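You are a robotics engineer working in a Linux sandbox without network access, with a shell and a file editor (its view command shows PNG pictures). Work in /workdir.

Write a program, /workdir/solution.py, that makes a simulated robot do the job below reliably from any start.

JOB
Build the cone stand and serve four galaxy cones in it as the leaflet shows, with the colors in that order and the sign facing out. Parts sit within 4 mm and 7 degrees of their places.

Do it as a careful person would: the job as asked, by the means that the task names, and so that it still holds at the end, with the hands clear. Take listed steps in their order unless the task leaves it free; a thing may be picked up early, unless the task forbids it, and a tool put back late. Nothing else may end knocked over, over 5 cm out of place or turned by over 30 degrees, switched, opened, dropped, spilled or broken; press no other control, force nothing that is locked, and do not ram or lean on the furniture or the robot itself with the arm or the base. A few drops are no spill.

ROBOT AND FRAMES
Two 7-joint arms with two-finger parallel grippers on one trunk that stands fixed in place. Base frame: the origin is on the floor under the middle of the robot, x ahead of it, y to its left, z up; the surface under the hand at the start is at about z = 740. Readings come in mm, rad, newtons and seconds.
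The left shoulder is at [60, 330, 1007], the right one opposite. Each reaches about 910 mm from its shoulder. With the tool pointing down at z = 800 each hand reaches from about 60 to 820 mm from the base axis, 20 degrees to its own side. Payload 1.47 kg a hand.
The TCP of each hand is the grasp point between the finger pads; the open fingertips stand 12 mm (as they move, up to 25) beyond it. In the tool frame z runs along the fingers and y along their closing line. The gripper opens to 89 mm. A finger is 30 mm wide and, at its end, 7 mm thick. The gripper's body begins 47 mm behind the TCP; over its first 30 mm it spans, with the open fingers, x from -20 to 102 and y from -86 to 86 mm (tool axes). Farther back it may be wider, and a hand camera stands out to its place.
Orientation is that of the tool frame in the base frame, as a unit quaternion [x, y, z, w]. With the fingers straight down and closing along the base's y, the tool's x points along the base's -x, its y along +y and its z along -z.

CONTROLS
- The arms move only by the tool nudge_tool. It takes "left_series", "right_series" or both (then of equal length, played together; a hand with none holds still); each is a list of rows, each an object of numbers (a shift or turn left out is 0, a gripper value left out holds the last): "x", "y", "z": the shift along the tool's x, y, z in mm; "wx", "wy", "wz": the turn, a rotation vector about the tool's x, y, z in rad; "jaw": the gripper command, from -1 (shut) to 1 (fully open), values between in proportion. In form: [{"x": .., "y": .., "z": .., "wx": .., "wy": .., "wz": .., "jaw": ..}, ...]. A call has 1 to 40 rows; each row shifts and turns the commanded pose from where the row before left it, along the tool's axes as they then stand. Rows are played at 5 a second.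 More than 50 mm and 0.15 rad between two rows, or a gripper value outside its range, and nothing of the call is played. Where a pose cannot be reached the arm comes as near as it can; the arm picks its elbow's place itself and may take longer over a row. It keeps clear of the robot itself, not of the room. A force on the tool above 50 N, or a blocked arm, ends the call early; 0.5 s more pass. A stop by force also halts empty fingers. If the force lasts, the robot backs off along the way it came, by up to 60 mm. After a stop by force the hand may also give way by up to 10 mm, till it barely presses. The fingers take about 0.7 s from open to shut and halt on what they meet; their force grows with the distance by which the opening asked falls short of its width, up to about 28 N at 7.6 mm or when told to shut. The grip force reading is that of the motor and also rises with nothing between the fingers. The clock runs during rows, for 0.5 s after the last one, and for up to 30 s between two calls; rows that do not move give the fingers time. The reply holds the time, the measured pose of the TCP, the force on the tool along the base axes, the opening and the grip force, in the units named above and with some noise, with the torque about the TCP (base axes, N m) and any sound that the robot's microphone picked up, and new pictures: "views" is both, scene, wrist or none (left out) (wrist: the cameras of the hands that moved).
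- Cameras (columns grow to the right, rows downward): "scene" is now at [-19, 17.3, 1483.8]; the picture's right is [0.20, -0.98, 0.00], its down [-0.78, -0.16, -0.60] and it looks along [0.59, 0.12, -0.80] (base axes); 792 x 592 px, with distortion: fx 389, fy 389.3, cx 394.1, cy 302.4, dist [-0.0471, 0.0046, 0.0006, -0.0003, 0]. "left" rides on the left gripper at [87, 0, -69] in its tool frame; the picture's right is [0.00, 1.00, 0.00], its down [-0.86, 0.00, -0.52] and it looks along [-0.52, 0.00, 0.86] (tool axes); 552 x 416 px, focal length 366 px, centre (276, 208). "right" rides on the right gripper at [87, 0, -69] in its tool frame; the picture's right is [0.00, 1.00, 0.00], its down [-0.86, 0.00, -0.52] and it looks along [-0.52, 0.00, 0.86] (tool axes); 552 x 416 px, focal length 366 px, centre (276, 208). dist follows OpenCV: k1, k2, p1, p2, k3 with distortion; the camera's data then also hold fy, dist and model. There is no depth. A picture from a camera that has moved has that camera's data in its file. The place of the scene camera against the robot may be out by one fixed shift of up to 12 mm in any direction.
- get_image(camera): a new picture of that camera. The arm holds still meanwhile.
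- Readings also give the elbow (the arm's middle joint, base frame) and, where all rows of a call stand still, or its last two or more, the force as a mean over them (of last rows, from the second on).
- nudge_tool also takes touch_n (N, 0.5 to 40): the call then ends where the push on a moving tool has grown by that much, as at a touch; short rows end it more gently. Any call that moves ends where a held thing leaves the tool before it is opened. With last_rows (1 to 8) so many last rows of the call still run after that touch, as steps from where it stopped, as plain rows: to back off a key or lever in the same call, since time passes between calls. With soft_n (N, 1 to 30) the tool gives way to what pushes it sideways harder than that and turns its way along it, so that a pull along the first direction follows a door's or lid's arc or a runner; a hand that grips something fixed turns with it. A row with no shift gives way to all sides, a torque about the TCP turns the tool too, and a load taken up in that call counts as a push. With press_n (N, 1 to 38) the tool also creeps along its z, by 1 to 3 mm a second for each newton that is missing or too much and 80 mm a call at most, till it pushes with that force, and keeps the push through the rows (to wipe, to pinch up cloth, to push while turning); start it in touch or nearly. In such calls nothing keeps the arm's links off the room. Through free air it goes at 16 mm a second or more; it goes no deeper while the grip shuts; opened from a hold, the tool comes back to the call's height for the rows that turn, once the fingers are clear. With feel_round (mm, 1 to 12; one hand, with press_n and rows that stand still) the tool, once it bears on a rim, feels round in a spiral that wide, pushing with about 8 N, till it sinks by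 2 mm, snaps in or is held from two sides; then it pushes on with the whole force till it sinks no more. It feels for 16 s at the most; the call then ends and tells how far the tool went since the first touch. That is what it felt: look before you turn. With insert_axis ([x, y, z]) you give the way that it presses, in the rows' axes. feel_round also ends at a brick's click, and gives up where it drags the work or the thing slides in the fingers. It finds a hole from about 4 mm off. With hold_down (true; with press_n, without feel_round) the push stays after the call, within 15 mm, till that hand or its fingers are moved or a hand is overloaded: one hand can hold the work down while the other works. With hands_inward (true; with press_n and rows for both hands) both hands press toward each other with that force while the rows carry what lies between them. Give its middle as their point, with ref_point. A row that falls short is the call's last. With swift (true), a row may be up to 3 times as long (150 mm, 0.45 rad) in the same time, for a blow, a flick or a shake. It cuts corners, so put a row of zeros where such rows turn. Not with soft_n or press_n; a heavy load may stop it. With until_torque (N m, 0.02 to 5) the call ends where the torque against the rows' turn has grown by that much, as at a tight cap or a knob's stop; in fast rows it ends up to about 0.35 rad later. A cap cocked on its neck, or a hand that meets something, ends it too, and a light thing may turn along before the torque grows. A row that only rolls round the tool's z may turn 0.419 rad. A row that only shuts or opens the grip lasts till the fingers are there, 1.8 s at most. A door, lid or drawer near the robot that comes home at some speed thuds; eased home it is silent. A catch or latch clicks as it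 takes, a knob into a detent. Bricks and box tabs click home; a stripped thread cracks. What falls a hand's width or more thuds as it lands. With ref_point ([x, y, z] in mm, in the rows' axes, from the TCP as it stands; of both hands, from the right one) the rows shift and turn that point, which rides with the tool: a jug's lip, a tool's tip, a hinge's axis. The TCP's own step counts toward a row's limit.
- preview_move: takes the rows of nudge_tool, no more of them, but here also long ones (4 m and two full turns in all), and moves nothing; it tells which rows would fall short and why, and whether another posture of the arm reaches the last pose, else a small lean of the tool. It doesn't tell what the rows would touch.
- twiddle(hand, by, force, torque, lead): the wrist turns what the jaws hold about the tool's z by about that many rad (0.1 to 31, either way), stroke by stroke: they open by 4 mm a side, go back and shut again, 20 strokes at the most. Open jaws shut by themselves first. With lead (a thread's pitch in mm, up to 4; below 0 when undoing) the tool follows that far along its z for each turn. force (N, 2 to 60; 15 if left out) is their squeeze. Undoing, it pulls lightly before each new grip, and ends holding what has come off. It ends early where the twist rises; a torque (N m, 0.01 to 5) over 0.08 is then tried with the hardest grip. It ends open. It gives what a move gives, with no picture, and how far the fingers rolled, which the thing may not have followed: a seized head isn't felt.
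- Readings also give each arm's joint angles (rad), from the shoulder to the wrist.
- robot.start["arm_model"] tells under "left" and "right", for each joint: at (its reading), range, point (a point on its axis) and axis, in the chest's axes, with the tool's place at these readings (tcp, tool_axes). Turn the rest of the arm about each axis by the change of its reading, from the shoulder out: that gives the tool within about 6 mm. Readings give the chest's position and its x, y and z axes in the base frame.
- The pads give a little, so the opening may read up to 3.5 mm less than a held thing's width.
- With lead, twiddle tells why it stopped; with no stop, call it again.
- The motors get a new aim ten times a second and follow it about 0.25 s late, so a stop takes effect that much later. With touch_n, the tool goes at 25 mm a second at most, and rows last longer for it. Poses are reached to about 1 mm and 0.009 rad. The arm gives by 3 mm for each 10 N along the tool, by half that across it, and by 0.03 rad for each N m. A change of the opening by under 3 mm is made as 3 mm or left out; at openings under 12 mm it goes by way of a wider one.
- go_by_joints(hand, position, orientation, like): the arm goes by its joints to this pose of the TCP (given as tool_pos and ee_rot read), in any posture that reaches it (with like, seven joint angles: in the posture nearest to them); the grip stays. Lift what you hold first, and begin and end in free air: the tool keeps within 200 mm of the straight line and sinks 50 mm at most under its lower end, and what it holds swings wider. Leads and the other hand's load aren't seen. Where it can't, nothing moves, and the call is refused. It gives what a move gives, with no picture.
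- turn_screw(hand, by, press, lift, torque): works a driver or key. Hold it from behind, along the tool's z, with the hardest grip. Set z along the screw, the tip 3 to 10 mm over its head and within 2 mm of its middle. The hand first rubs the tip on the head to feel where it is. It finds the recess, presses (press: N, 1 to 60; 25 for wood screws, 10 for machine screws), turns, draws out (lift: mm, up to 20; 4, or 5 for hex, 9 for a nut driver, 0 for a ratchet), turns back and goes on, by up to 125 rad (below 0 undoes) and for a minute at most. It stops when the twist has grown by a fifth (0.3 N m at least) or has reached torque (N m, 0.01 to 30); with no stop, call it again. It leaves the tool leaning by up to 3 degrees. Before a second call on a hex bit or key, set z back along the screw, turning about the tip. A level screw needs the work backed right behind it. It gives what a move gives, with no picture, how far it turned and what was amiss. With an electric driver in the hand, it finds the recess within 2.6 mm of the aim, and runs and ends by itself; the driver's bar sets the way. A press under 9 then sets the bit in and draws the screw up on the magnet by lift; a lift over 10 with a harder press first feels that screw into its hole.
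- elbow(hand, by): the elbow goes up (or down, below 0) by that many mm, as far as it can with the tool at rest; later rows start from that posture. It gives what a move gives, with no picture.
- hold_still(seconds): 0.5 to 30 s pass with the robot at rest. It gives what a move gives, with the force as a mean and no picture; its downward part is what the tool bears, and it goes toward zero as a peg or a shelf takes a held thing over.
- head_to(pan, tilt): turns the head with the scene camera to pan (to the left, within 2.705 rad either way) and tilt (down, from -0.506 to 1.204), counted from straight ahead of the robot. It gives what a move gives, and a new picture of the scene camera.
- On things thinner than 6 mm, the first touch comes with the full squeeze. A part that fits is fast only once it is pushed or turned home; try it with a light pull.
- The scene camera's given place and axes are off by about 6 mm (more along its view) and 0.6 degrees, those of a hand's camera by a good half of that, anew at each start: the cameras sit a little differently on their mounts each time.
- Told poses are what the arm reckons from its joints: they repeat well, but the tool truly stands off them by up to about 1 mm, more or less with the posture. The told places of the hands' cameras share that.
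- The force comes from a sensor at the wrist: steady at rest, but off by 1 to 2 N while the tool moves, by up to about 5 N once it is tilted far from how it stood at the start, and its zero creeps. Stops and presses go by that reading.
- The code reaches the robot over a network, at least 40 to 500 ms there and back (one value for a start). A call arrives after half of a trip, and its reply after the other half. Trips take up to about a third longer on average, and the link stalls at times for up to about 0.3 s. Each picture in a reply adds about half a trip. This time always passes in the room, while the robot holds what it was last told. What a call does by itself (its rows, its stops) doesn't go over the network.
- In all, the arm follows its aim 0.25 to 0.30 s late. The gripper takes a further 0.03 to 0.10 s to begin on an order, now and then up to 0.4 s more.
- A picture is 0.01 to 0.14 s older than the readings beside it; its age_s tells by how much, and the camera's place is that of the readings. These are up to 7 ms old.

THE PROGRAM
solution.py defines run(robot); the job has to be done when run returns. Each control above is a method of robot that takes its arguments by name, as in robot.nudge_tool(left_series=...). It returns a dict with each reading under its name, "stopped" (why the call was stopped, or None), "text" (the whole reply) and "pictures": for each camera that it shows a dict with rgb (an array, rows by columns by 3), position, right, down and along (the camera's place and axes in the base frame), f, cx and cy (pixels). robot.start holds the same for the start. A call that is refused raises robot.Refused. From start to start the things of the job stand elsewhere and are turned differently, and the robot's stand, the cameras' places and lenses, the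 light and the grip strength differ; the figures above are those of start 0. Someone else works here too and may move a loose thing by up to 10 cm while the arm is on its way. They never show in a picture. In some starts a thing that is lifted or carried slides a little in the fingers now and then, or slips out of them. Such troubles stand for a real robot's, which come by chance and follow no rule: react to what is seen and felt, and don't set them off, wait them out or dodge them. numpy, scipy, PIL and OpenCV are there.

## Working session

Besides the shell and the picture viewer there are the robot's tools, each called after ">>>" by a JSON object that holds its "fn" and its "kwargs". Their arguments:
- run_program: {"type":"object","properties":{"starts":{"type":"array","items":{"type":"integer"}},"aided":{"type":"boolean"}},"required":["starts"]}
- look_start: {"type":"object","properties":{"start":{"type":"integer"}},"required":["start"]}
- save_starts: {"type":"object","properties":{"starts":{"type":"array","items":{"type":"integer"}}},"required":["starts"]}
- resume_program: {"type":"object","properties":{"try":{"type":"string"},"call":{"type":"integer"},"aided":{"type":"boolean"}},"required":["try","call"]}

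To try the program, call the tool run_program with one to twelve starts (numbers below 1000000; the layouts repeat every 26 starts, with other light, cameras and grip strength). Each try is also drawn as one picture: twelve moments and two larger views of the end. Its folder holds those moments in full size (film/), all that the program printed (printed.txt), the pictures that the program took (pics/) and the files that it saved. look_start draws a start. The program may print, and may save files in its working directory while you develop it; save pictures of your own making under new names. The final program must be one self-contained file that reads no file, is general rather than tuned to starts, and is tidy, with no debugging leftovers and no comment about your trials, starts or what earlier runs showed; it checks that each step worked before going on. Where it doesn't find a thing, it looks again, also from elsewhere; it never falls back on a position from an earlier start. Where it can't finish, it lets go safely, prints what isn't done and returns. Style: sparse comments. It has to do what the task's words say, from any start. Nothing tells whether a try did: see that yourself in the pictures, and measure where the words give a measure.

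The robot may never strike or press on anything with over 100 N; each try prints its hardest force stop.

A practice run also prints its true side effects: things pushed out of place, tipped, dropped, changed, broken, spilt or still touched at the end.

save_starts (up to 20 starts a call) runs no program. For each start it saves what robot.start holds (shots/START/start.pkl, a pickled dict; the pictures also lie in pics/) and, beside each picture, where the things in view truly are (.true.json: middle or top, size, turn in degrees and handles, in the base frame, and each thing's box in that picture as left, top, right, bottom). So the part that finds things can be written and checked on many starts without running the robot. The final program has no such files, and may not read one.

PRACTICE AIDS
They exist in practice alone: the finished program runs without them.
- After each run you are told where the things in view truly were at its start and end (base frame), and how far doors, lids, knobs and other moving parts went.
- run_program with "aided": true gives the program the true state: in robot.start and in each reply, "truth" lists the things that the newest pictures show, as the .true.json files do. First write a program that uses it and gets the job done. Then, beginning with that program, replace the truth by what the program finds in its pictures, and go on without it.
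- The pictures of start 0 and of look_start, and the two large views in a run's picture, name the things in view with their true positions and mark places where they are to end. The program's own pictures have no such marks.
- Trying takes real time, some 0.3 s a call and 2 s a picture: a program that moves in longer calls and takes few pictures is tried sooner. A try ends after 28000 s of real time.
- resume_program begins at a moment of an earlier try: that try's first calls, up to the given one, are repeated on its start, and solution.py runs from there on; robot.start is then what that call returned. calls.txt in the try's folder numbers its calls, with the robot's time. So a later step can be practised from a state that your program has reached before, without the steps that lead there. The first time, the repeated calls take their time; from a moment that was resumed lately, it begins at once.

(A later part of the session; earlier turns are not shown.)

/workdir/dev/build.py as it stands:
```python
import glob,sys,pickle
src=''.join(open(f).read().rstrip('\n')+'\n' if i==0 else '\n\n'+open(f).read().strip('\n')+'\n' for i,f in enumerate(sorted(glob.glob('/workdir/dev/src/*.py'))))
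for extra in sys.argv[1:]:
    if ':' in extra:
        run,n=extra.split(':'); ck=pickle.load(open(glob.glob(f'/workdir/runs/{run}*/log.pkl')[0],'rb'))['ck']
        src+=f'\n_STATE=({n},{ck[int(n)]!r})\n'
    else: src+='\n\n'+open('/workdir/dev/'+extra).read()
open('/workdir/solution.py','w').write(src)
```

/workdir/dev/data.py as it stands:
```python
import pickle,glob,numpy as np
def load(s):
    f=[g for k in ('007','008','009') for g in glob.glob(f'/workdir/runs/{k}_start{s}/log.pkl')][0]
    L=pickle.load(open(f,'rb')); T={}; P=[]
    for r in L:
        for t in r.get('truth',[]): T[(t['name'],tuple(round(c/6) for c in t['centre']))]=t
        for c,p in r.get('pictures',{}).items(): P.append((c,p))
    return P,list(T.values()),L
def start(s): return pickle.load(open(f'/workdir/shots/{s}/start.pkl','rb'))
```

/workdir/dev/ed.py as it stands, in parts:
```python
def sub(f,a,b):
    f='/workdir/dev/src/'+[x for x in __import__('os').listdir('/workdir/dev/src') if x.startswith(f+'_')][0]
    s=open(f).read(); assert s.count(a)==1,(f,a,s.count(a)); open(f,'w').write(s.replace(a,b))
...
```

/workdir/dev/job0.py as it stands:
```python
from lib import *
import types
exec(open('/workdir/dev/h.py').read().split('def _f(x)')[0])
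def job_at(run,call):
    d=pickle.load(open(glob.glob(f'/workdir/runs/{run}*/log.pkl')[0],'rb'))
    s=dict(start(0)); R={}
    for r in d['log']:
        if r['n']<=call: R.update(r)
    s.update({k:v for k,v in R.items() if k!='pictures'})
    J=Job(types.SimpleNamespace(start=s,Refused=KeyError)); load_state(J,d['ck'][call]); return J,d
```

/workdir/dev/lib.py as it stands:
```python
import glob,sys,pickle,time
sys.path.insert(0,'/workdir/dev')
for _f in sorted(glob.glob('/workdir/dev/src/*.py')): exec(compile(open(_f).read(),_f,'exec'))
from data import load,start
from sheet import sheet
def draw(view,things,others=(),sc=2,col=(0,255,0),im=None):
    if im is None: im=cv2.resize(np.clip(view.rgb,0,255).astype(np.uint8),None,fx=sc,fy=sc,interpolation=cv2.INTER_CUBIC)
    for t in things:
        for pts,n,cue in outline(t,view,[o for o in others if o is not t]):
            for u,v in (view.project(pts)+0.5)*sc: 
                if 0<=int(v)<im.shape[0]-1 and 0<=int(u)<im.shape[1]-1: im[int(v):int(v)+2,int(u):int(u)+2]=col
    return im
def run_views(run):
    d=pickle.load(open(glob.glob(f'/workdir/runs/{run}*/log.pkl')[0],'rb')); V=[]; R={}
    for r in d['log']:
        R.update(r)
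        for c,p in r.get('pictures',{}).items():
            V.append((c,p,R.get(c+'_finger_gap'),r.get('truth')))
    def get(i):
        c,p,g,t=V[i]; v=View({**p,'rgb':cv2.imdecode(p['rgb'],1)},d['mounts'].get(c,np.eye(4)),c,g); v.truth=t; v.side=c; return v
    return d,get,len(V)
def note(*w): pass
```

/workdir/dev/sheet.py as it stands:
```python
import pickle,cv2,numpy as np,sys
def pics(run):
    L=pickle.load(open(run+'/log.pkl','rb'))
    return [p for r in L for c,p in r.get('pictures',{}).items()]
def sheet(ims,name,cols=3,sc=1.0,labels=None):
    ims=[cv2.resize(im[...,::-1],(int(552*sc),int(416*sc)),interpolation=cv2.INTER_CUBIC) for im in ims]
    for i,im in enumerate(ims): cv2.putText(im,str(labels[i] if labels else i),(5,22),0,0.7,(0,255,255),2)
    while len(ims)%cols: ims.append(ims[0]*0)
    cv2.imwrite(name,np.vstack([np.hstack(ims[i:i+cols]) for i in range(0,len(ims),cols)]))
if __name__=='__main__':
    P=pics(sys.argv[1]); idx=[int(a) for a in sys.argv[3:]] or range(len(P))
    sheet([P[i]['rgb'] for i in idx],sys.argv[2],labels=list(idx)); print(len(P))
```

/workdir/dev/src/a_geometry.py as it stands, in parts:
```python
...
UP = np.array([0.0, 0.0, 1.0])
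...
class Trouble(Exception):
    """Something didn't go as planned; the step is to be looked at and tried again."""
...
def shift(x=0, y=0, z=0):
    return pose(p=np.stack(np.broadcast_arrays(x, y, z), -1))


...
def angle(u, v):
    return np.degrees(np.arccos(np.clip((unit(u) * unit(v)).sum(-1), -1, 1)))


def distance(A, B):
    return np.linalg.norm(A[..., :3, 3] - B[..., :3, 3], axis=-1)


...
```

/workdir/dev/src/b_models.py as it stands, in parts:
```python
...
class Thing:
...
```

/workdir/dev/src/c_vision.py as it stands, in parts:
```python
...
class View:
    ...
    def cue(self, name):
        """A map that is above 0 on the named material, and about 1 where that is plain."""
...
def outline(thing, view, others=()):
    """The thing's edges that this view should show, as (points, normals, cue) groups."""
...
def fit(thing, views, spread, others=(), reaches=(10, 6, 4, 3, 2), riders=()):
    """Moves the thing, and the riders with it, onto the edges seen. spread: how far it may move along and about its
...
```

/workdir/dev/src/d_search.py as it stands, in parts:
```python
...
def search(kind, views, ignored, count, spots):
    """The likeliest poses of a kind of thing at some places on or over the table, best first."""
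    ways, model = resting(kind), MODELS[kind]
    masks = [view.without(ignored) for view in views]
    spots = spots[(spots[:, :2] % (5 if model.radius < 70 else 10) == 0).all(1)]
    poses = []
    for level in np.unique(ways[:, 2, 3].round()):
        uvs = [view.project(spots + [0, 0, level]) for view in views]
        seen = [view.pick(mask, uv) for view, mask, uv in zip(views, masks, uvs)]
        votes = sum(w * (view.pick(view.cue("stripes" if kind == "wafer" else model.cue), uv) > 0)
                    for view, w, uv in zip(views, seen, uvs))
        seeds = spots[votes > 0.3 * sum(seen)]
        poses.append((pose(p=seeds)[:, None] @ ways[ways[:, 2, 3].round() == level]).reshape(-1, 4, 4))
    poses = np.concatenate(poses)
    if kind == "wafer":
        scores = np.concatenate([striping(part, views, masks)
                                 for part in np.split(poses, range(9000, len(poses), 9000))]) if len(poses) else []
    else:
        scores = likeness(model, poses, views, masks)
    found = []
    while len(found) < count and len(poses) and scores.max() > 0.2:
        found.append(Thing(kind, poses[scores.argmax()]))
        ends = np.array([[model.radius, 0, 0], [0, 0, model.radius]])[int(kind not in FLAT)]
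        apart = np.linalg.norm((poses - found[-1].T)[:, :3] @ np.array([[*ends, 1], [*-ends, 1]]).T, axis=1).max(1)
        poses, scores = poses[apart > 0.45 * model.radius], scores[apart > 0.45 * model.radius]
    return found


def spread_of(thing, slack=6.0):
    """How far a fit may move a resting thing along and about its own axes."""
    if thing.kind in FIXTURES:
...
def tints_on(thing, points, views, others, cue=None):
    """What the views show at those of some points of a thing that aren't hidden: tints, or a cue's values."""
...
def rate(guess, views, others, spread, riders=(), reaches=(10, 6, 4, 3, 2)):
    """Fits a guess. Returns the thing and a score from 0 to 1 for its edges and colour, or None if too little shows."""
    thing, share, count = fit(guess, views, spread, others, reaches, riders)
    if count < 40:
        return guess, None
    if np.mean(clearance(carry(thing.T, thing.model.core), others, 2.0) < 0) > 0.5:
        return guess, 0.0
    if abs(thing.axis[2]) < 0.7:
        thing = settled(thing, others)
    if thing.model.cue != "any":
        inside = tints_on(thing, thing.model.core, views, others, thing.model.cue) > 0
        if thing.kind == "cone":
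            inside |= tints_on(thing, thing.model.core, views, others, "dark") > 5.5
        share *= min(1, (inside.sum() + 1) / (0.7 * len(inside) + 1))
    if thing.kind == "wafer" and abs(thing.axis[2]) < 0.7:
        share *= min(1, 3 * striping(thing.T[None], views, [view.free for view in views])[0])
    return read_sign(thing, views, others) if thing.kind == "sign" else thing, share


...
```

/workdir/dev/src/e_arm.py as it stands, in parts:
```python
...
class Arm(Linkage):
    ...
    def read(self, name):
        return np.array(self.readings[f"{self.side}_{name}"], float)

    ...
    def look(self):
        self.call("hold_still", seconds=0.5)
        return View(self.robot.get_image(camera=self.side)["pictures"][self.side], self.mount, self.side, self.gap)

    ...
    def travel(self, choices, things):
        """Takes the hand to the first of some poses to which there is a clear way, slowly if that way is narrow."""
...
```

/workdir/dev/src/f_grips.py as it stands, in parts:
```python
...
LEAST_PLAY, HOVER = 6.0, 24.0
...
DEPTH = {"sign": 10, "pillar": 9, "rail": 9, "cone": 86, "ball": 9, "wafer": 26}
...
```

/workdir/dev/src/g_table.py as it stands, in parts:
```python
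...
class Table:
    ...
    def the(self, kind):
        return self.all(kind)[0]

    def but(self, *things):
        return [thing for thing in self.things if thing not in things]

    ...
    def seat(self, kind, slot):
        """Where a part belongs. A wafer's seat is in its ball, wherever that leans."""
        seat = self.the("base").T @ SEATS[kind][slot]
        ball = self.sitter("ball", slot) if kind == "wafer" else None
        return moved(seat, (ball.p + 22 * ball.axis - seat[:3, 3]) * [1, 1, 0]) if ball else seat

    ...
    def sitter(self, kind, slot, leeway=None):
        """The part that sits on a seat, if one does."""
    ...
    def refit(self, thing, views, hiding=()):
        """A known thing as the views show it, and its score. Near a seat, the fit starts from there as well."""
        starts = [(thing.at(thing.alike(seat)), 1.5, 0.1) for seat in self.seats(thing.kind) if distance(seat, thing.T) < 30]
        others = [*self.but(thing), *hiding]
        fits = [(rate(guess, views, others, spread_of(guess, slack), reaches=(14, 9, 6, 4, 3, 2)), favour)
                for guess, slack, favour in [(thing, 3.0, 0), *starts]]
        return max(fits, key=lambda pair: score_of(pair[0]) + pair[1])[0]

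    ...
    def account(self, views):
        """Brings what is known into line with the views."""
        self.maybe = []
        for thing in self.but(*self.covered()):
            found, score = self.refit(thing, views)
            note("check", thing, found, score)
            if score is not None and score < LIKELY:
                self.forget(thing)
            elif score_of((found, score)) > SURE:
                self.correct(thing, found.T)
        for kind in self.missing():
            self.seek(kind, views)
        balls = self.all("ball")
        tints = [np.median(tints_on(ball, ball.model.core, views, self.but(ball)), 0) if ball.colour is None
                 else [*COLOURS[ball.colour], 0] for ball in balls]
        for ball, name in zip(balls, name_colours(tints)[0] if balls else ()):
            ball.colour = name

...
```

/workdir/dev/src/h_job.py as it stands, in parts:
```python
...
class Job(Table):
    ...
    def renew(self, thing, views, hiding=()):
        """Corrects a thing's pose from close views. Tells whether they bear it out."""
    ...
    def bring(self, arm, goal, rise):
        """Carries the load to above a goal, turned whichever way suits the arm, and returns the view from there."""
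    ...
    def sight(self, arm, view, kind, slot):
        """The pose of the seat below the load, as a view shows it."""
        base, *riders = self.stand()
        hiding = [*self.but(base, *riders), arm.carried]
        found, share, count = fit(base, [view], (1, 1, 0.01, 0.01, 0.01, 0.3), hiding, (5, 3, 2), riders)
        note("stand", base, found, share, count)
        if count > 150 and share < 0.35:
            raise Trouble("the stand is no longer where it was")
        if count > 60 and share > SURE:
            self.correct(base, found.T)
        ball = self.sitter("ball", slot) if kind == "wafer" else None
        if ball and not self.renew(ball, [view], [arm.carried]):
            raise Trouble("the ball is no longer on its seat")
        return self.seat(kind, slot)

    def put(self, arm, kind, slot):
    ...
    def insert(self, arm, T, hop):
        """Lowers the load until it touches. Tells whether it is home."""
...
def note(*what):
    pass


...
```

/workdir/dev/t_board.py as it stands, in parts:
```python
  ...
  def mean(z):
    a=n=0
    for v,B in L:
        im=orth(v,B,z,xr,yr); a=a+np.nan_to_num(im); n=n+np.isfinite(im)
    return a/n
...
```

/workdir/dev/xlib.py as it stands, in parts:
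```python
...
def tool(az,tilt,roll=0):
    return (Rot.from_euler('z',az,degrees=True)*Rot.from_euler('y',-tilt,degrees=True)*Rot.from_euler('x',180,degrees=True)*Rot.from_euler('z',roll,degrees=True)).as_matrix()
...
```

```bash
cd /workdir/runs; grep -n "p3[5-9] \|p4[0-4] " 041_start150/notes.txt | cut -c1-170 | head -40; echo; grep -n "ball\|wafer" 041_start151/notes.txt | grep -v "check\|seek" | cut -c1-170 | sed -n 1,200p | grep -v insert | tail -62
```

```text
44:[159 p35 295s] renew pillar [386.3, -275.9, 782.0] d[-0.5, -0.4, -0.2] 0.3deg 0.67 err[0.3, 0.1, -0.0] tilt0.3/0
45:[164 p36 301s] tumble pillar [386.0, -276.1, 783.7] d[-0.0, 0.0, 0.2] 0.0deg 0.66 err[0.0, -0.1, 1.7] tilt0.2/0
46:[164 p36 301s] renew pillar [386.0, -276.2, 783.5] d[-0.3, -0.2, 1.5] 0.5deg 0.65 err[0.0, -0.2, 1.5] tilt0.2/0
47:[168 p36 312s] gripped pillar@[386, -276, 783] 27.70 0 21.60 21.95
48:[174 p38 318s] still pillar [387.0, -276.5, 848.8] d[0,0,0] 0.0deg 1.0 err[1.0, -0.5, 1.8] tilt0.1/1
49:[175 p38 321s] trouble the pillar is no longer in the right hand
50:[175 p38 321s] step 
51:[185 p41 337s] check leaflet [773.0, 108.9, 740.0] d[2.6, 2.4, 0.0] 0.0deg 0.76
52:[185 p41 337s] check base [474.3, 175.8, 749.5] d[-1.0, 3.5, -0.0] 0.0deg 0.97 err[-0.7, 3.8, 0.5] tilt0.1/0
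53:[185 p41 337s] check rail [651.5, 372.6, 766.7] d[0.1, 0.6, 1.8] 0.4deg 0.82 err[0.5, 1.6, 2.7] tilt0.4/0
54:[185 p41 337s] check cone board [651.7, 419.2, 740.0] d[-0.1, -1.6, -0.0] 0.0deg 0.47
55:[185 p41 337s] check sign [455.0, 213.2, 774.6] d[0.8, 0.6, -0.0] 0.4deg 0.27 err[-0.0, 4.2, 0.6] tilt0.2/0
56:[185 p41 337s] seek sign@[412, 236, 766] 0.69
57:[185 p41 337s] seek sign@[452, 325, 744]^[0.34, -0.94, 0.02] 0.47
58:[185 p41 337s] seek sign@[431, 311, 744]^[0.49, -0.87, 0.02] 0.45
59:[185 p41 337s] seek sign@[456, 214, 775] 0.31
60:[185 p41 337s] seek sign@[456, 214, 774] 0.31
61:[185 p41 337s] seek sign@[624, -21, 745]^[0.5, 0.86, -0.02] 0.13
62:[185 p41 337s] seek sign@[432, -39, 744]^[0.98, 0.18, 0.01] 0.10
63:[185 p41 337s] seek sign@[619, -25, 744]^[-0.0, -1.0, -0.01] 0.06
64:[185 p41 337s] seek sign@[628, -16, 744]^[-0.94, 0.33, 0.01] 0.06
65:[185 p41 337s] seek sign@[626, -17, 744]^[0.99, 0.16, -0.01] 0.05
66:[185 p41 337s] seek sign@[626, -19, 744]^[0.65, -0.76, -0.0] 0.03
67:[185 p41 337s] seek sign@[798, -212, 772] 0.02
68:[185 p41 337s] tumble pillar [348.2, 60.5, 773.8] d[2.8, -35.1, -19.6] 59.6deg 0.58 err?
69:[185 p41 337s] tumble pillar [594.1, -219.6, 770.9] d[19.2, 27.0, -18.8] 86.5deg 0.05 err?
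70:[185 p41 337s] seek pillar@[354, 45, 782] 0.50
71:[185 p41 337s] seek pillar@[345, 96, 793] 0.09
72:[185 p41 337s] seek pillar@[575, -247, 790] 0.00
73:[185 p41 337s] seek pillar@[515, -241, 790] 0.00

119:[447 p91 668s] still purple ball [662.4, 38.6, 910.1] d[0,0,0] 0.0deg 1.0 err[0.4, 1.6, 0.1] tilt0.4/1
122:[459 p93 683s] renew purple ball [663.0, 36.9, 877.3] d[-1.0, 0.9, -0.2] 1.5deg 0.83 err[0.0, 0.9, 0.3] tilt1.7/0
124:[459 p93 683s] plan blue ball@[634, -110, 767]^[-0.01, 0.45, 0.89] 0 True 10.11 left 53.31
125:[466 p94 692s] renew blue ball [634.0, -108.9, 767.2] d[-0.3, 1.0, 0.1] 2.7deg 0.88 err[0.0, 1.1, 0.2] tilt24.1/27
126:[471 p95 697s] renew blue ball [634.0, -108.9, 767.5] d[-0.0, -0.0, 0.3] 0.3deg 0.83 err[-0.0, 1.1, 0.5] tilt23.9/27
127:[475 p95 702s] gripped blue ball@[634, -109, 767]^[-0.03, 0.4, 0.91] 28.00 0 52.80 53.31
128:[481 p97 708s] still blue ball [633.8, -108.6, 828.9] d[0,0,0] 0.0deg 1.0 err[0.8, 1.4, -0.1] tilt23.6/26
129:[484 p98 714s] still blue ball [666.1, 241.6, 909.4] d[0,0,0] 0.0deg 1.0 err[0.1, 1.6, 0.4] tilt0.0/3
132:[496 p100 729s] renew blue ball [669.0, 238.8, 877.5] d[2.1, -2.0, -0.5] 2.6deg 0.83 err[-0.0, 1.8, 0.5] tilt3.0/2
134:[496 p100 729s] plan black ball@[922, -191, 762] 2 True 17.98 right 53.31
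135:[507 p101 749s] renew black ball [921.4, -190.3, 763.3] d[-0.3, 0.4, 0.8] 2.6deg 0.80 err[0.4, -0.3, 1.3] tilt2.9/0
136:[512 p102 753s] renew black ball [922.0, -190.2, 762.4] d[0.6, 0.0, -0.9] 0.4deg 0.80 err[1.0, -0.2, 0.4] tilt3.2/0
137:[516 p102 759s] gripped black ball@[922, -190, 762]^[-0.04, -0.04, 1.0] 27.50 0 53.70 53.31
138:[522 p104 765s] still black ball [922.9, -190.0, 826.7] d[0,0,0] 0.0deg 1.0 err[0.9, 0.0, -0.3] tilt3.3/1
139:[525 p105 772s] still black ball [662.5, 103.5, 908.7] d[0,0,0] 0.0deg 1.0 err[1.5, -0.5, -0.3] tilt0.4/3
142:[537 p107 786s] renew black ball [662.7, 101.9, 877.1] d[-2.0, -1.6, -0.4] 1.8deg 0.69 err[0.7, -0.1, 0.1] tilt1.3/1
144:[537 p107 786s] plan wafer@[616, -247, 783] 0 True 2.88 right 10.97
145:[544 p108 796s] renew wafer [616.9, -247.8, 784.2] d[0.4, -0.3, 0.9] 1.3deg 0.98 err[0.9, 0.2, 1.2] tilt1.4/0
146:[549 p109 801s] renew wafer [617.1, -247.9, 783.7] d[0.2, -0.1, -0.6] 0.2deg 0.98 err[1.1, 0.1, 0.7] tilt1.4/0
147:[552 p109 806s] gripped wafer@[617, -248, 784] 3.90 8.47 10.80 10.97
148:[558 p111 813s] still wafer [617.0, -248.6, 865.5] d[0,0,0] 0.0deg 1.0 err[1.0, -0.6, 0.5] tilt1.4/0
149:[561 p112 819s] still wafer [671.0, 235.7, 963.2] d[0,0,0] 0.0deg 1.0 err[1.0, 0.7, 0.2] tilt0.3/1
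151:[561 p112 819s] renew blue ball [666.0, 238.8, 876.9] d[-3.0, 1.5, -0.6] 3.0deg None err[-3.0, -3.2, -0.1] tilt0.1/2
155:[575 p113 836s] still wafer [669.3, 236.6, 962.5] d[0,0,0] 0.0deg 1.0 err[1.3, 0.6, 0.5] tilt0.4/1
157:[575 p113 836s] renew blue ball [666.0, 239.1, 876.9] d[-3.0, 1.5, -0.6] 3.0deg None err[-3.0, -2.9, -0.1] tilt0.1/2
167:[609 p114 879s] still wafer [668.6, 236.3, 962.9] d[0,0,0] 0.0deg 1.0 err[1.6, 0.3, -0.1] tilt0.0/2
169:[609 p114 879s] renew blue ball [666.0, 239.5, 876.9] d[-3.0, 1.5, -0.6] 3.0deg None err[-4.0, -3.5, -0.1] tilt0.1/2
179:[640 p114 920s] trouble the wafer doesn't go in
182:[643 p115 927s] weigh wafer [479.2, -1.5, 804.1] d[-1.2, -0.9, 0.3] 3.2deg 0.57 err[0.2, 0.5, 0.1] tilt3.3/3
183:[652 p117 939s] renew wafer [480.7, 0.9, 778.4] d[0.7, 1.0, 1.2] 1.8deg 0.99 err[0.7, 0.9, 1.4] tilt1.9/0
190:[663 p120 962s] plan wafer@[481, 1, 778] 0 True 0.48 left 10.97
191:[670 p121 972s] renew wafer [480.9, 0.9, 778.7] d[0.2, 0.1, 0.3] 2.0deg 0.94 err[0.9, 0.9, 1.7] tilt1.1/0
192:[675 p122 977s] renew wafer [480.1, 1.5, 776.3] d[-0.8, 0.5, -2.4] 0.2deg 0.95 err[0.1, 1.5, -0.7] tilt0.9/0
193:[680 p122 983s] gripped wafer@[480, 1, 776] 4.20 8.47 10.80 10.97
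194:[686 p124 990s] still wafer [480.0, 2.3, 857.5] d[0,0,0] 0.0deg 1.0 err[-1.0, 2.3, -1.5] tilt1.4/0
195:[689 p125 994s] still wafer [670.9, 245.3, 960.1] d[0,0,0] 0.0deg 1.0 err[-1.1, 1.3, -1.9] tilt0.1/1
197:[689 p125 994s] renew blue ball [669.4, 244.3, 876.0] d[-0.3, -0.2, -2.0] 2.8deg 0.80 err[-0.6, 1.3, -1.0] tilt2.1/2
199:[701 p127 1012s] renew wafer [672.3, 244.7, 911.4] d[1.5, 1.2, 0.9] 2.6deg 0.99 err[0.3, 0.7, -0.6] tilt2.6/2
201:[701 p127 1012s] plan wafer@[653, -248, 783] 1 True 2.05 right 10.97
202:[712 p128 1029s] renew wafer [652.6, -247.1, 783.9] d[0.0, 0.8, 0.8] 1.6deg 1.00 err[0.6, 0.9, 0.9] tilt1.4/0
203:[717 p129 1034s] renew wafer [653.2, -247.5, 783.4] d[0.6, -0.4, -0.5] 1.1deg 0.98 err[1.2, 0.5, 0.4] tilt1.6/0
204:[722 p129 1041s] gripped wafer@[653, -248, 783] 6.30 8.47 10.80 10.97
205:[728 p131 1048s] still wafer [652.5, -247.0, 865.1] d[0,0,0] 0.0deg 1.0 err[1.5, 0.0, 0.1] tilt1.7/0
206:[731 p132 1053s] still wafer [664.8, 176.7, 961.1] d[0,0,0] 0.0deg 1.0 err[0.8, 0.7, 0.1] tilt0.3/2
208:[731 p132 1053s] renew pink ball [666.1, 173.8, 876.7] d[0.5, -1.4, -0.8] 2.4deg 0.77 err[0.1, -1.2, -0.3] tilt2.3/2
210:[743 p134 1070s] renew wafer [666.9, 175.7, 913.6] d[0.4, 0.2, 1.8] 1.4deg 0.98 err[0.9, -0.3, 1.6] tilt1.5/2
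212:[743 p134 1070s] plan wafer@[688, -248, 783] 2 True 1.88 right 10.97
213:[750 p135 1079s] renew wafer [688.1, -248.2, 784.0] d[-0.4, -0.6, 0.8] 0.7deg 0.96 err[0.1, -0.2, 1.0] tilt0.5/0
214:[755 p136 1084s] renew wafer [687.2, -248.2, 783.2] d[-0.9, -0.0, -0.8] 1.2deg 0.96 err[-0.8, -0.2, 0.2] tilt1.7/0
215:[760 p136 1091s] gripped wafer@[687, -248, 783] 5.10 8.47 10.80 10.97
216:[766 p138 1098s] still wafer [687.2, -247.8, 865.0] d[0,0,0] 0.0deg 1.0 err[-0.8, -0.8, 0.0] tilt2.2/0
217:[769 p139 1102s] still wafer [658.8, 103.4, 961.5] d[0,0,0] 0.0deg 1.0 err[-0.2, -1.6, -0.5] tilt0.2/2
219:[769 p139 1102s] renew black ball [662.9, 102.9, 877.1] d[0.4, -0.9, -0.6] 3.2deg 0.80 err[0.9, -1.1, 0.1] tilt0.7/0
221:[781 p141 1120s] renew wafer [663.0, 104.1, 913.4] d[-0.5, 0.4, 2.6] 0.8deg 0.98 err[-0.0, 0.1, 1.4] tilt0.4/0
223:[781 p141 1120s] plan wafer@[725, -248, 783] 3 True 1.14 right 10.97
224:[788 p142 1128s] renew wafer [724.4, -247.9, 784.4] d[-0.2, -0.2, 1.1] 0.6deg 0.96 err?
225:[791 p143 1131s] renew wafer [723.8, -248.1, 783.3] d[-0.6, -0.2, -1.1] 0.7deg 0.92 err?
226:[796 p143 1138s] gripped wafer@[724, -248, 783] 4.80 8.47 10.80 10.97
227:[802 p145 1145s] still wafer [725.2, -248.3, 865.8] d[0,0,0] 0.0deg 1.0 err?
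228:[805 p146 1149s] still wafer [662.9, 34.5, 963.0] d[0,0,0] 0.0deg 1.0 err?
230:[805 p146 1149s] renew purple ball [665.8, 32.9, 877.0] d[2.5, -2.7, -0.3] 2.0deg 0.88 err[-0.2, -0.1, 0.0] tilt0.5/2
232:[817 p148 1167s] renew wafer [668.3, 32.2, 912.5] d[1.1, -0.7, 0.8] 2.3deg 0.97 err?
```

```bash
cd /workdir/dev; export OMP_NUM_THREADS=1 OPENBLAS_NUM_THREADS=1; cat > /tmp/t1.py <<'E'
import sys; sys.path.insert(0,'/workdir/dev')
from job0 import *
J,d=job_at('041_start150',175)
d,get,n=run_views('041_start150')
vs=[get(i) for i in (39,40,41)]
b=J.the('base')
for v in vs:
    f,s,c=fit(b,[v],spread_of(b,3),J.but(b),(14,9,6,4,3,2)); print((f.p-b.p).round(1),s,c, fit(b,[v],np.full(6,.001),J.but(b),(2,))[1:])
ims=[draw(v,[b,J.the('sign')],J.things) for v in vs]
sheet(ims,'/tmp/a.png',3,0.6,['39','40','41'])
E
python3 /tmp/t1.py
```

```text
[-1.1  3.  -0. ] 0.9850746268656716 67 (np.float64(0.3972602739726027), 73)
[-1.4  4.2 -0. ] 0.9770114942528736 174 (np.float64(0.5657142857142857), 175)
[0. 0. 0.] 0.0 0 (0.0, 0)
```

View /tmp/a.png

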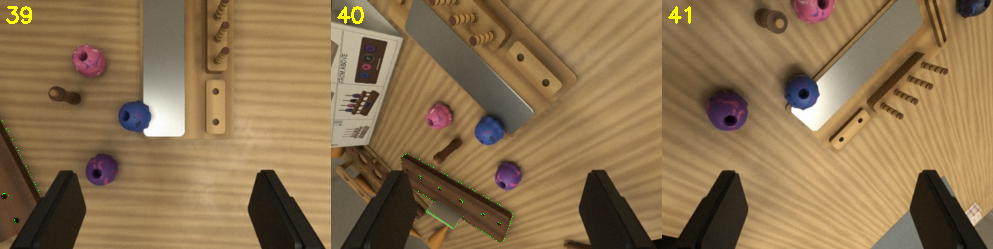

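```bash
cd /workdir/dev; export OMP_NUM_THREADS=1 OPENBLAS_NUM_THREADS=1; cat > /tmp/t2.py <<'E'
import sys; sys.path.insert(0,'/workdir/dev')
from lib import *
ims=[];lab=[]
for run,ps in [('041_start150',(62,63)),('041_start139',(36,37))]:
    d,get,n=run_views(run)
    for w,pi,kind,T0,T1,oth in d['ev']:
        if pi in ps and w=='renew':
            v=get(pi); t=Thing(kind,T1); o=[Thing(*x) for x in oth]
            x=tints_on(t,t.model.core,[v],o); a,b,l=x.T; red=a-.35*b
            samples=np.log(v.rgb+4); 
            print(run,pi,kind,len(x),'a',np.percentile(a,[10,50,90]).round(2),'b',np.percentile(b,[10,50,90]).round(2),'l',np.percentile(l,[10,50,90]).round(2),'red',np.percentile(red,[10,50,90]).round(2), 'cue',(tints_on(t,t.model.core,[v],o,'wood')>0).mean().round(2), fit(t,[v],np.full(6,.001),o,(2,))[1:])
            ims.append(cv2.resize(draw(v,[t],o),None,fx=.5,fy=.5,interpolation=cv2.INTER_AREA)); lab.append(str(pi))
            ims.append(np.dstack([np.clip(128+80*v.cue('wood'),0,255).astype(np.uint8)]*3)); lab.append('cue')
sheet(ims,'/tmp/a.png',4,0.7,lab)
E
python3 /tmp/t2.py; grep -n "p3[5-8] " /workdir/runs/041_start139/notes.txt | cut -c1-150 | head -12
```

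```text
041_start150 62 rail 27 a [-0.06 -0.02  0.04] b [-0.28 -0.24 -0.16] l [-0.2  -0.01  0.07] red [0.03 0.06 0.1 ] cue 0.3 (np.float64(0.9451073985680191), 419)
041_start150 63 rail 24 a [-0.04 -0.    0.05] b [-0.25 -0.22 -0.13] l [-0.27 -0.05  0.04] red [0.05 0.07 0.11] cue 0.25 (np.float64(0.9630541871921182), 406)
041_start139 37 pillar 40 a [-0.01  0.04  0.07] b [-0.18 -0.02  0.06] l [-0.68 -0.56 -0.17] red [0.03 0.05 0.07] cue 0.5 (np.float64(0.5441176470588235), 68)
37:[147 p35 265s] still pillar [679.8, 206.1, 825.3] d[0,0,0] 0.0deg 1.0 err[-0.2, 0.1, 0.3] tilt0.3/1
38:[147 p35 265s] stand base [530.6, 201.3, 749.4] d[-0.4, -0.6, 0.0] 0.0deg 0.85 124 err[-0.4, -0.7, 0.4] tilt0.1/0
39:[152 p35 273s] insert pillar [0.0, 0.0] -0.36 True [-0.4, 1.2, 1.2]
40:[159 p37 281s] tumble pillar [679.1, 205.8, 791.7] d[0.0, -0.0, 0.1] 0.1deg 0.31 err[0.1, -0.2, 0.7] tilt0.1/0
41:[159 p37 281s] renew pillar [679.1, 205.8, 791.6] d[0.2, -0.4, 0.7] 0.2deg 0.31 err[0.1, -0.2, 0.6] tilt0.1/0
42:[159 p37 281s] trouble the pillar didn't stay where it was put
43:[159 p37 281s] step 
```

View /tmp/a.png

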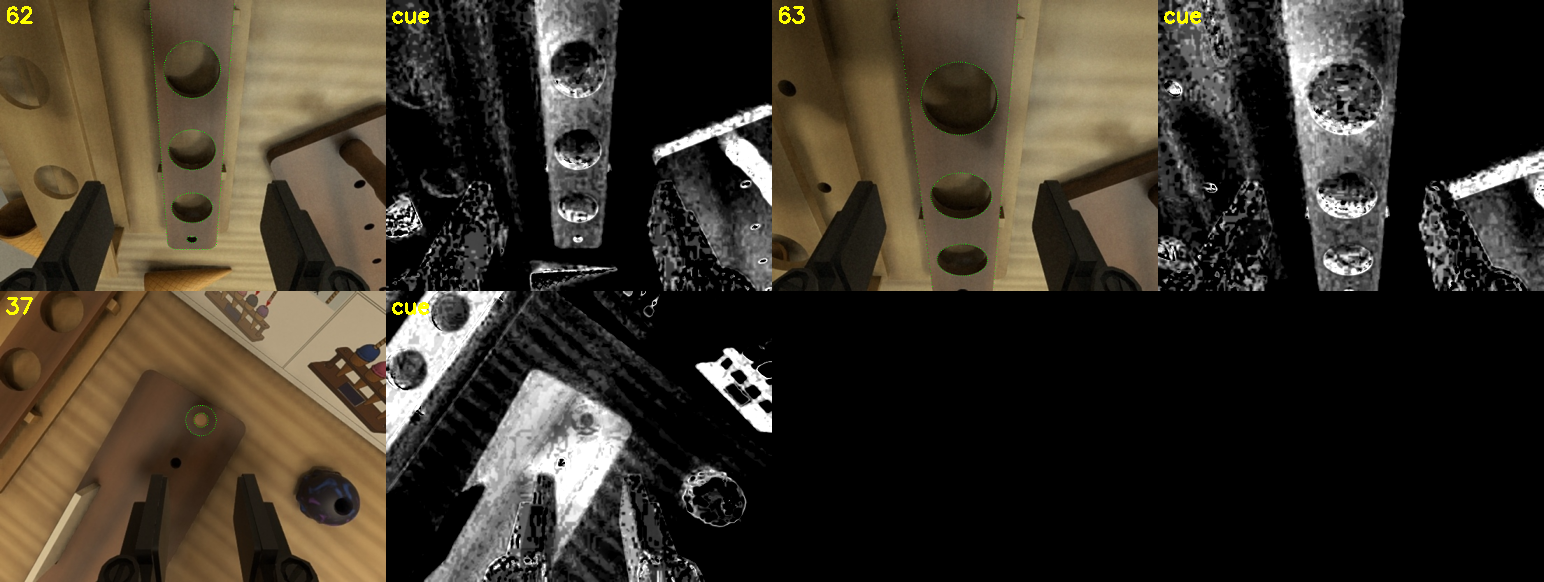

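```bash
cd /workdir/dev; export OMP_NUM_THREADS=1 OPENBLAS_NUM_THREADS=1; cat > /tmp/t3.py <<'E'
import sys,re; sys.path.insert(0,'/workdir/dev')
from lib import *
ims=[];lab=[]
for f in sorted(glob.glob('/workdir/runs/041*/notes.txt')):
    run=f.split('/')[-2]; L=open(f).read().splitlines(); d,get,n=run_views(run)
    for i,l in enumerate(L):
        if 'renew' in l and 'ball' in l and ' stand base' in L[i-1]:
            p=int(re.search(r' p(\d+)',l)[1]); v=get(p)
            ev=[e for e in d['ev'] if e[1]==p]; b=[e for e in ev if e[0]=='renew' and e[2]=='ball'][0]; w=[e for e in ev if e[2]=='wafer'][-1]
            t=Thing('ball',b[4]); o=[Thing(*x) for x in b[5]]+[Thing('wafer',w[4])]
            g=outline(t,v,o); ins=0
            for m in L[i+1:]:
                if 'insert' in m: ins+=1
                else: break
            print(run[4:],p,[len(x[0]) for x in g],'pitch',angle(v.tool[:3,2],-UP).round(),l.split('deg')[1],ins)
            if len(ims)<8 and sum(len(x[0]) for x in g)<110: ims.append(draw(v,[t],o)); lab.append(str(p))
sheet(ims,'/tmp/a.png',4,0.5,lab)
E
python3 /tmp/t3.py
```

```text
start121 149 [14, 2] pitch 46.0  None err[-2.8, -2.5, 0.1] tilt0.1/2 1
start121 156 [28, 17] pitch 30.0  0.93 err[0.2, -0.5, 0.3] tilt2.0/1 1
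start121 163 [64, 35] pitch 15.0  0.85 err[-0.2, -0.4, 0.2] tilt3.0/0 1
start121 170 [63, 26] pitch 15.0  0.91 err[-0.3, 0.2, 0.7] tilt3.5/2 1
start136 129 [69, 38] pitch 15.0  0.78 err[1.1, 0.0, 0.5] tilt1.4/1 1
start136 136 [67, 35] pitch 14.0  0.80 err[0.6, 0.7, 1.1] tilt2.0/0 1
start136 143 [67, 38] pitch 15.0  0.60 err[-0.0, 0.3, 0.1] tilt0.8/1 1
start136 150 [65, 31] pitch 15.0  0.80 err[0.8, 0.9, 1.0] tilt3.0/1 1
start139 124 [44, 20] pitch 30.0  0.84 err[-0.5, -0.3, -0.2] tilt1.4/1 1
start139 131 [69, 36] pitch 15.0  0.85 err[-0.2, 0.2, 0.4] tilt0.4/1 1
start139 138 [72, 38] pitch 15.0  0.75 err[0.2, -0.2, 0.1] tilt1.3/1 1
start139 145 [96, 44] pitch 1.0  0.83 err[-0.8, -0.1, 0.1] tilt0.7/2 1
start150 141 [68, 39] pitch 15.0  0.81 err[-0.4, -0.0, -0.2] tilt0.5/2 1
start150 148 [68, 35] pitch 15.0  0.82 err[-0.6, -0.4, -0.1] tilt0.7/1 1
start150 155 [93, 44] pitch 0.0  0.74 err[0.8, 0.5, 1.2] tilt0.7/1 1
start150 162 [95, 44] pitch 0.0  0.86 err[-0.2, -0.5, -0.1] tilt0.5/1 1
start151 112 [12, 4] pitch 45.0  None err[-3.0, -3.2, -0.1] tilt0.1/2 3
start151 113 [10, 8] pitch 45.0  None err[-3.0, -2.9, -0.1] tilt0.1/2 9
start151 114 [8, 10] pitch 45.0  None err[-4.0, -3.5, -0.1] tilt0.1/2 9
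start151 125 [89, 43] pitch 0.0  0.80 err[-0.6, 1.3, -1.0] tilt2.1/2 1
start151 132 [33, 19] pitch 30.0  0.77 err[0.1, -1.2, -0.3] tilt2.3/2 1
start151 139 [77, 42] pitch 15.0  0.80 err[0.9, -1.1, 0.1] tilt0.7/0 1
start151 146 [74, 43] pitch 16.0  0.88 err[-0.2, -0.1, 0.0] tilt0.5/2 1
```

View /tmp/a.png

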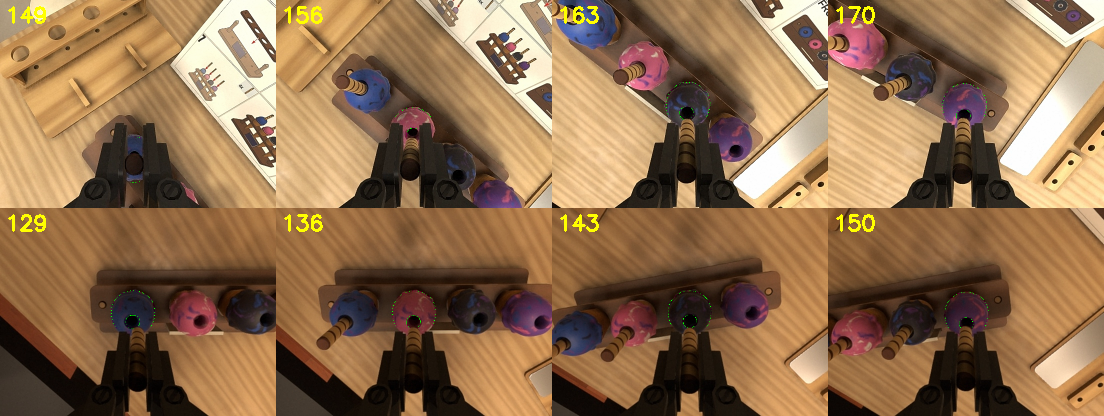

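```bash
cd /workdir/dev; cat ed.py; cat > /tmp/e.py <<'E'
import sys; sys.path.insert(0,'/workdir/dev')
from ed import *
sub('h','''        ball = self.sitter("ball", slot) if kind == "wafer" else None
        if ball and not self.renew(ball, [view], [arm.carried]):
            raise Trouble("the ball is no longer on its seat")
        return self.seat(kind, slot)
''','''        if kind == "wafer":
            self.sight_ball(arm, view, slot)
        return self.seat(kind, slot)

    def sight_ball(self, arm, view, slot):
        """Makes sure of the ball below a wafer, from one side if the fingers cover it."""
        ball = self.sitter("ball", slot)
        covered = self.refit(ball, [view], [arm.carried])[1] is None
        if covered:
            arm.travel(arm.T @ shift(y=[50, -50]), self.things)
            view = arm.look()
        if not self.renew(ball, [view], [arm.carried]) or not self.sitter("ball", slot):
            raise Trouble("the ball is no longer on its seat")
        if covered:
            self.bring(arm, self.seat("wafer", slot), DEPTH["wafer"] + HOVER)
''')
sub('g','''            found, score = self.refit(thing, views)
            note("check"''','''            found, score = self.refit(thing, [view for view in views if distance(view.T, thing.T) < 520])
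            note("check"''')
sub('d','''    if thing.model.cue != "any":
''','''    # A sheen can take the colour from a wooden plate, whose holes tell it well enough.
    if thing.model.cue != "any" and not (thing.kind in ("base", "rail") and share > 0.8 and count > 250):
''')
E
python3 /tmp/e.py; cat mk.sh; cat x1.py; ls *.py
```

```text
def sub(f,a,b):
    f='/workdir/dev/src/'+[x for x in __import__('os').listdir('/workdir/dev/src') if x.startswith(f+'_')][0]
    s=open(f).read(); assert s.count(a)==1,(f,a,s.count(a)); open(f,'w').write(s.replace(a,b))
def span(f,a,z,b):
    """replace from a up to (not including) z"""
    f='/workdir/dev/src/'+[x for x in __import__('os').listdir('/workdir/dev/src') if x.startswith(f+'_')][0]
    s=open(f).read(); assert s.count(a)==1,(f,a,s.count(a)); i=s.index(a); j=s.index(z,i+1) if z else len(s); open(f,'w').write(s[:i]+b+s[j:])
#!/bin/bash
# mk.sh "{'ball':4}" UNTIL P_LIFT SEED [RUN:CALL]
cd /workdir/dev; echo "DROPS,UNTIL,P_LIFT,SEED=$1,'$2',$3,$4" > cfg.py; python3 build.py h.py cfg.py x2.py $5
_adv=Job.advance
def adv(s):
    if s.open_seats()[0][0]=='ball': raise SystemExit
    _adv(s)
def build(s,_b=Job.build):
    Job.advance=adv
    s.arm=s.arms[0]
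    try: _b(s)
    except SystemExit: pass
Job.build=build
build.py
cfg.py
data.py
e1.py
e2.py
e3.py
ed.py
h.py
job0.py
lib.py
mont.py
ortho.py
sheet.py
t_all.py
t_arm.py
t_ball.py
t_block.py
t_board.py
t_cal.py
t_cal2.py
t_cal3.py
t_cone.py
t_cue.py
t_end.py
t_ev.py
t_far.py
t_feas.py
t_grip.py
t_light.py
t_log.py
t_lost.py
t_map.py
t_mc.py
t_ncc.py
t_nip.py
t_opt.py
t_over.py
t_over2.py
t_page.py
t_plan.py
t_prof.py
t_q.py
t_reach.py
t_rel.py
t_replay.py
t_search.py
t_shape.py
t_shape2.py
t_show.py
t_sign.py
t_slip.py
t_stock.py
t_sum.py
t_survey.py
t_sweep.py
t_tmp.py
t_true.py
t_truth.py
t_waf.py
t_weigh.py
t_weighall.py
t_x.py
t_y.py
t_zoom.py
x1.py
x2.py
xlib.py
```

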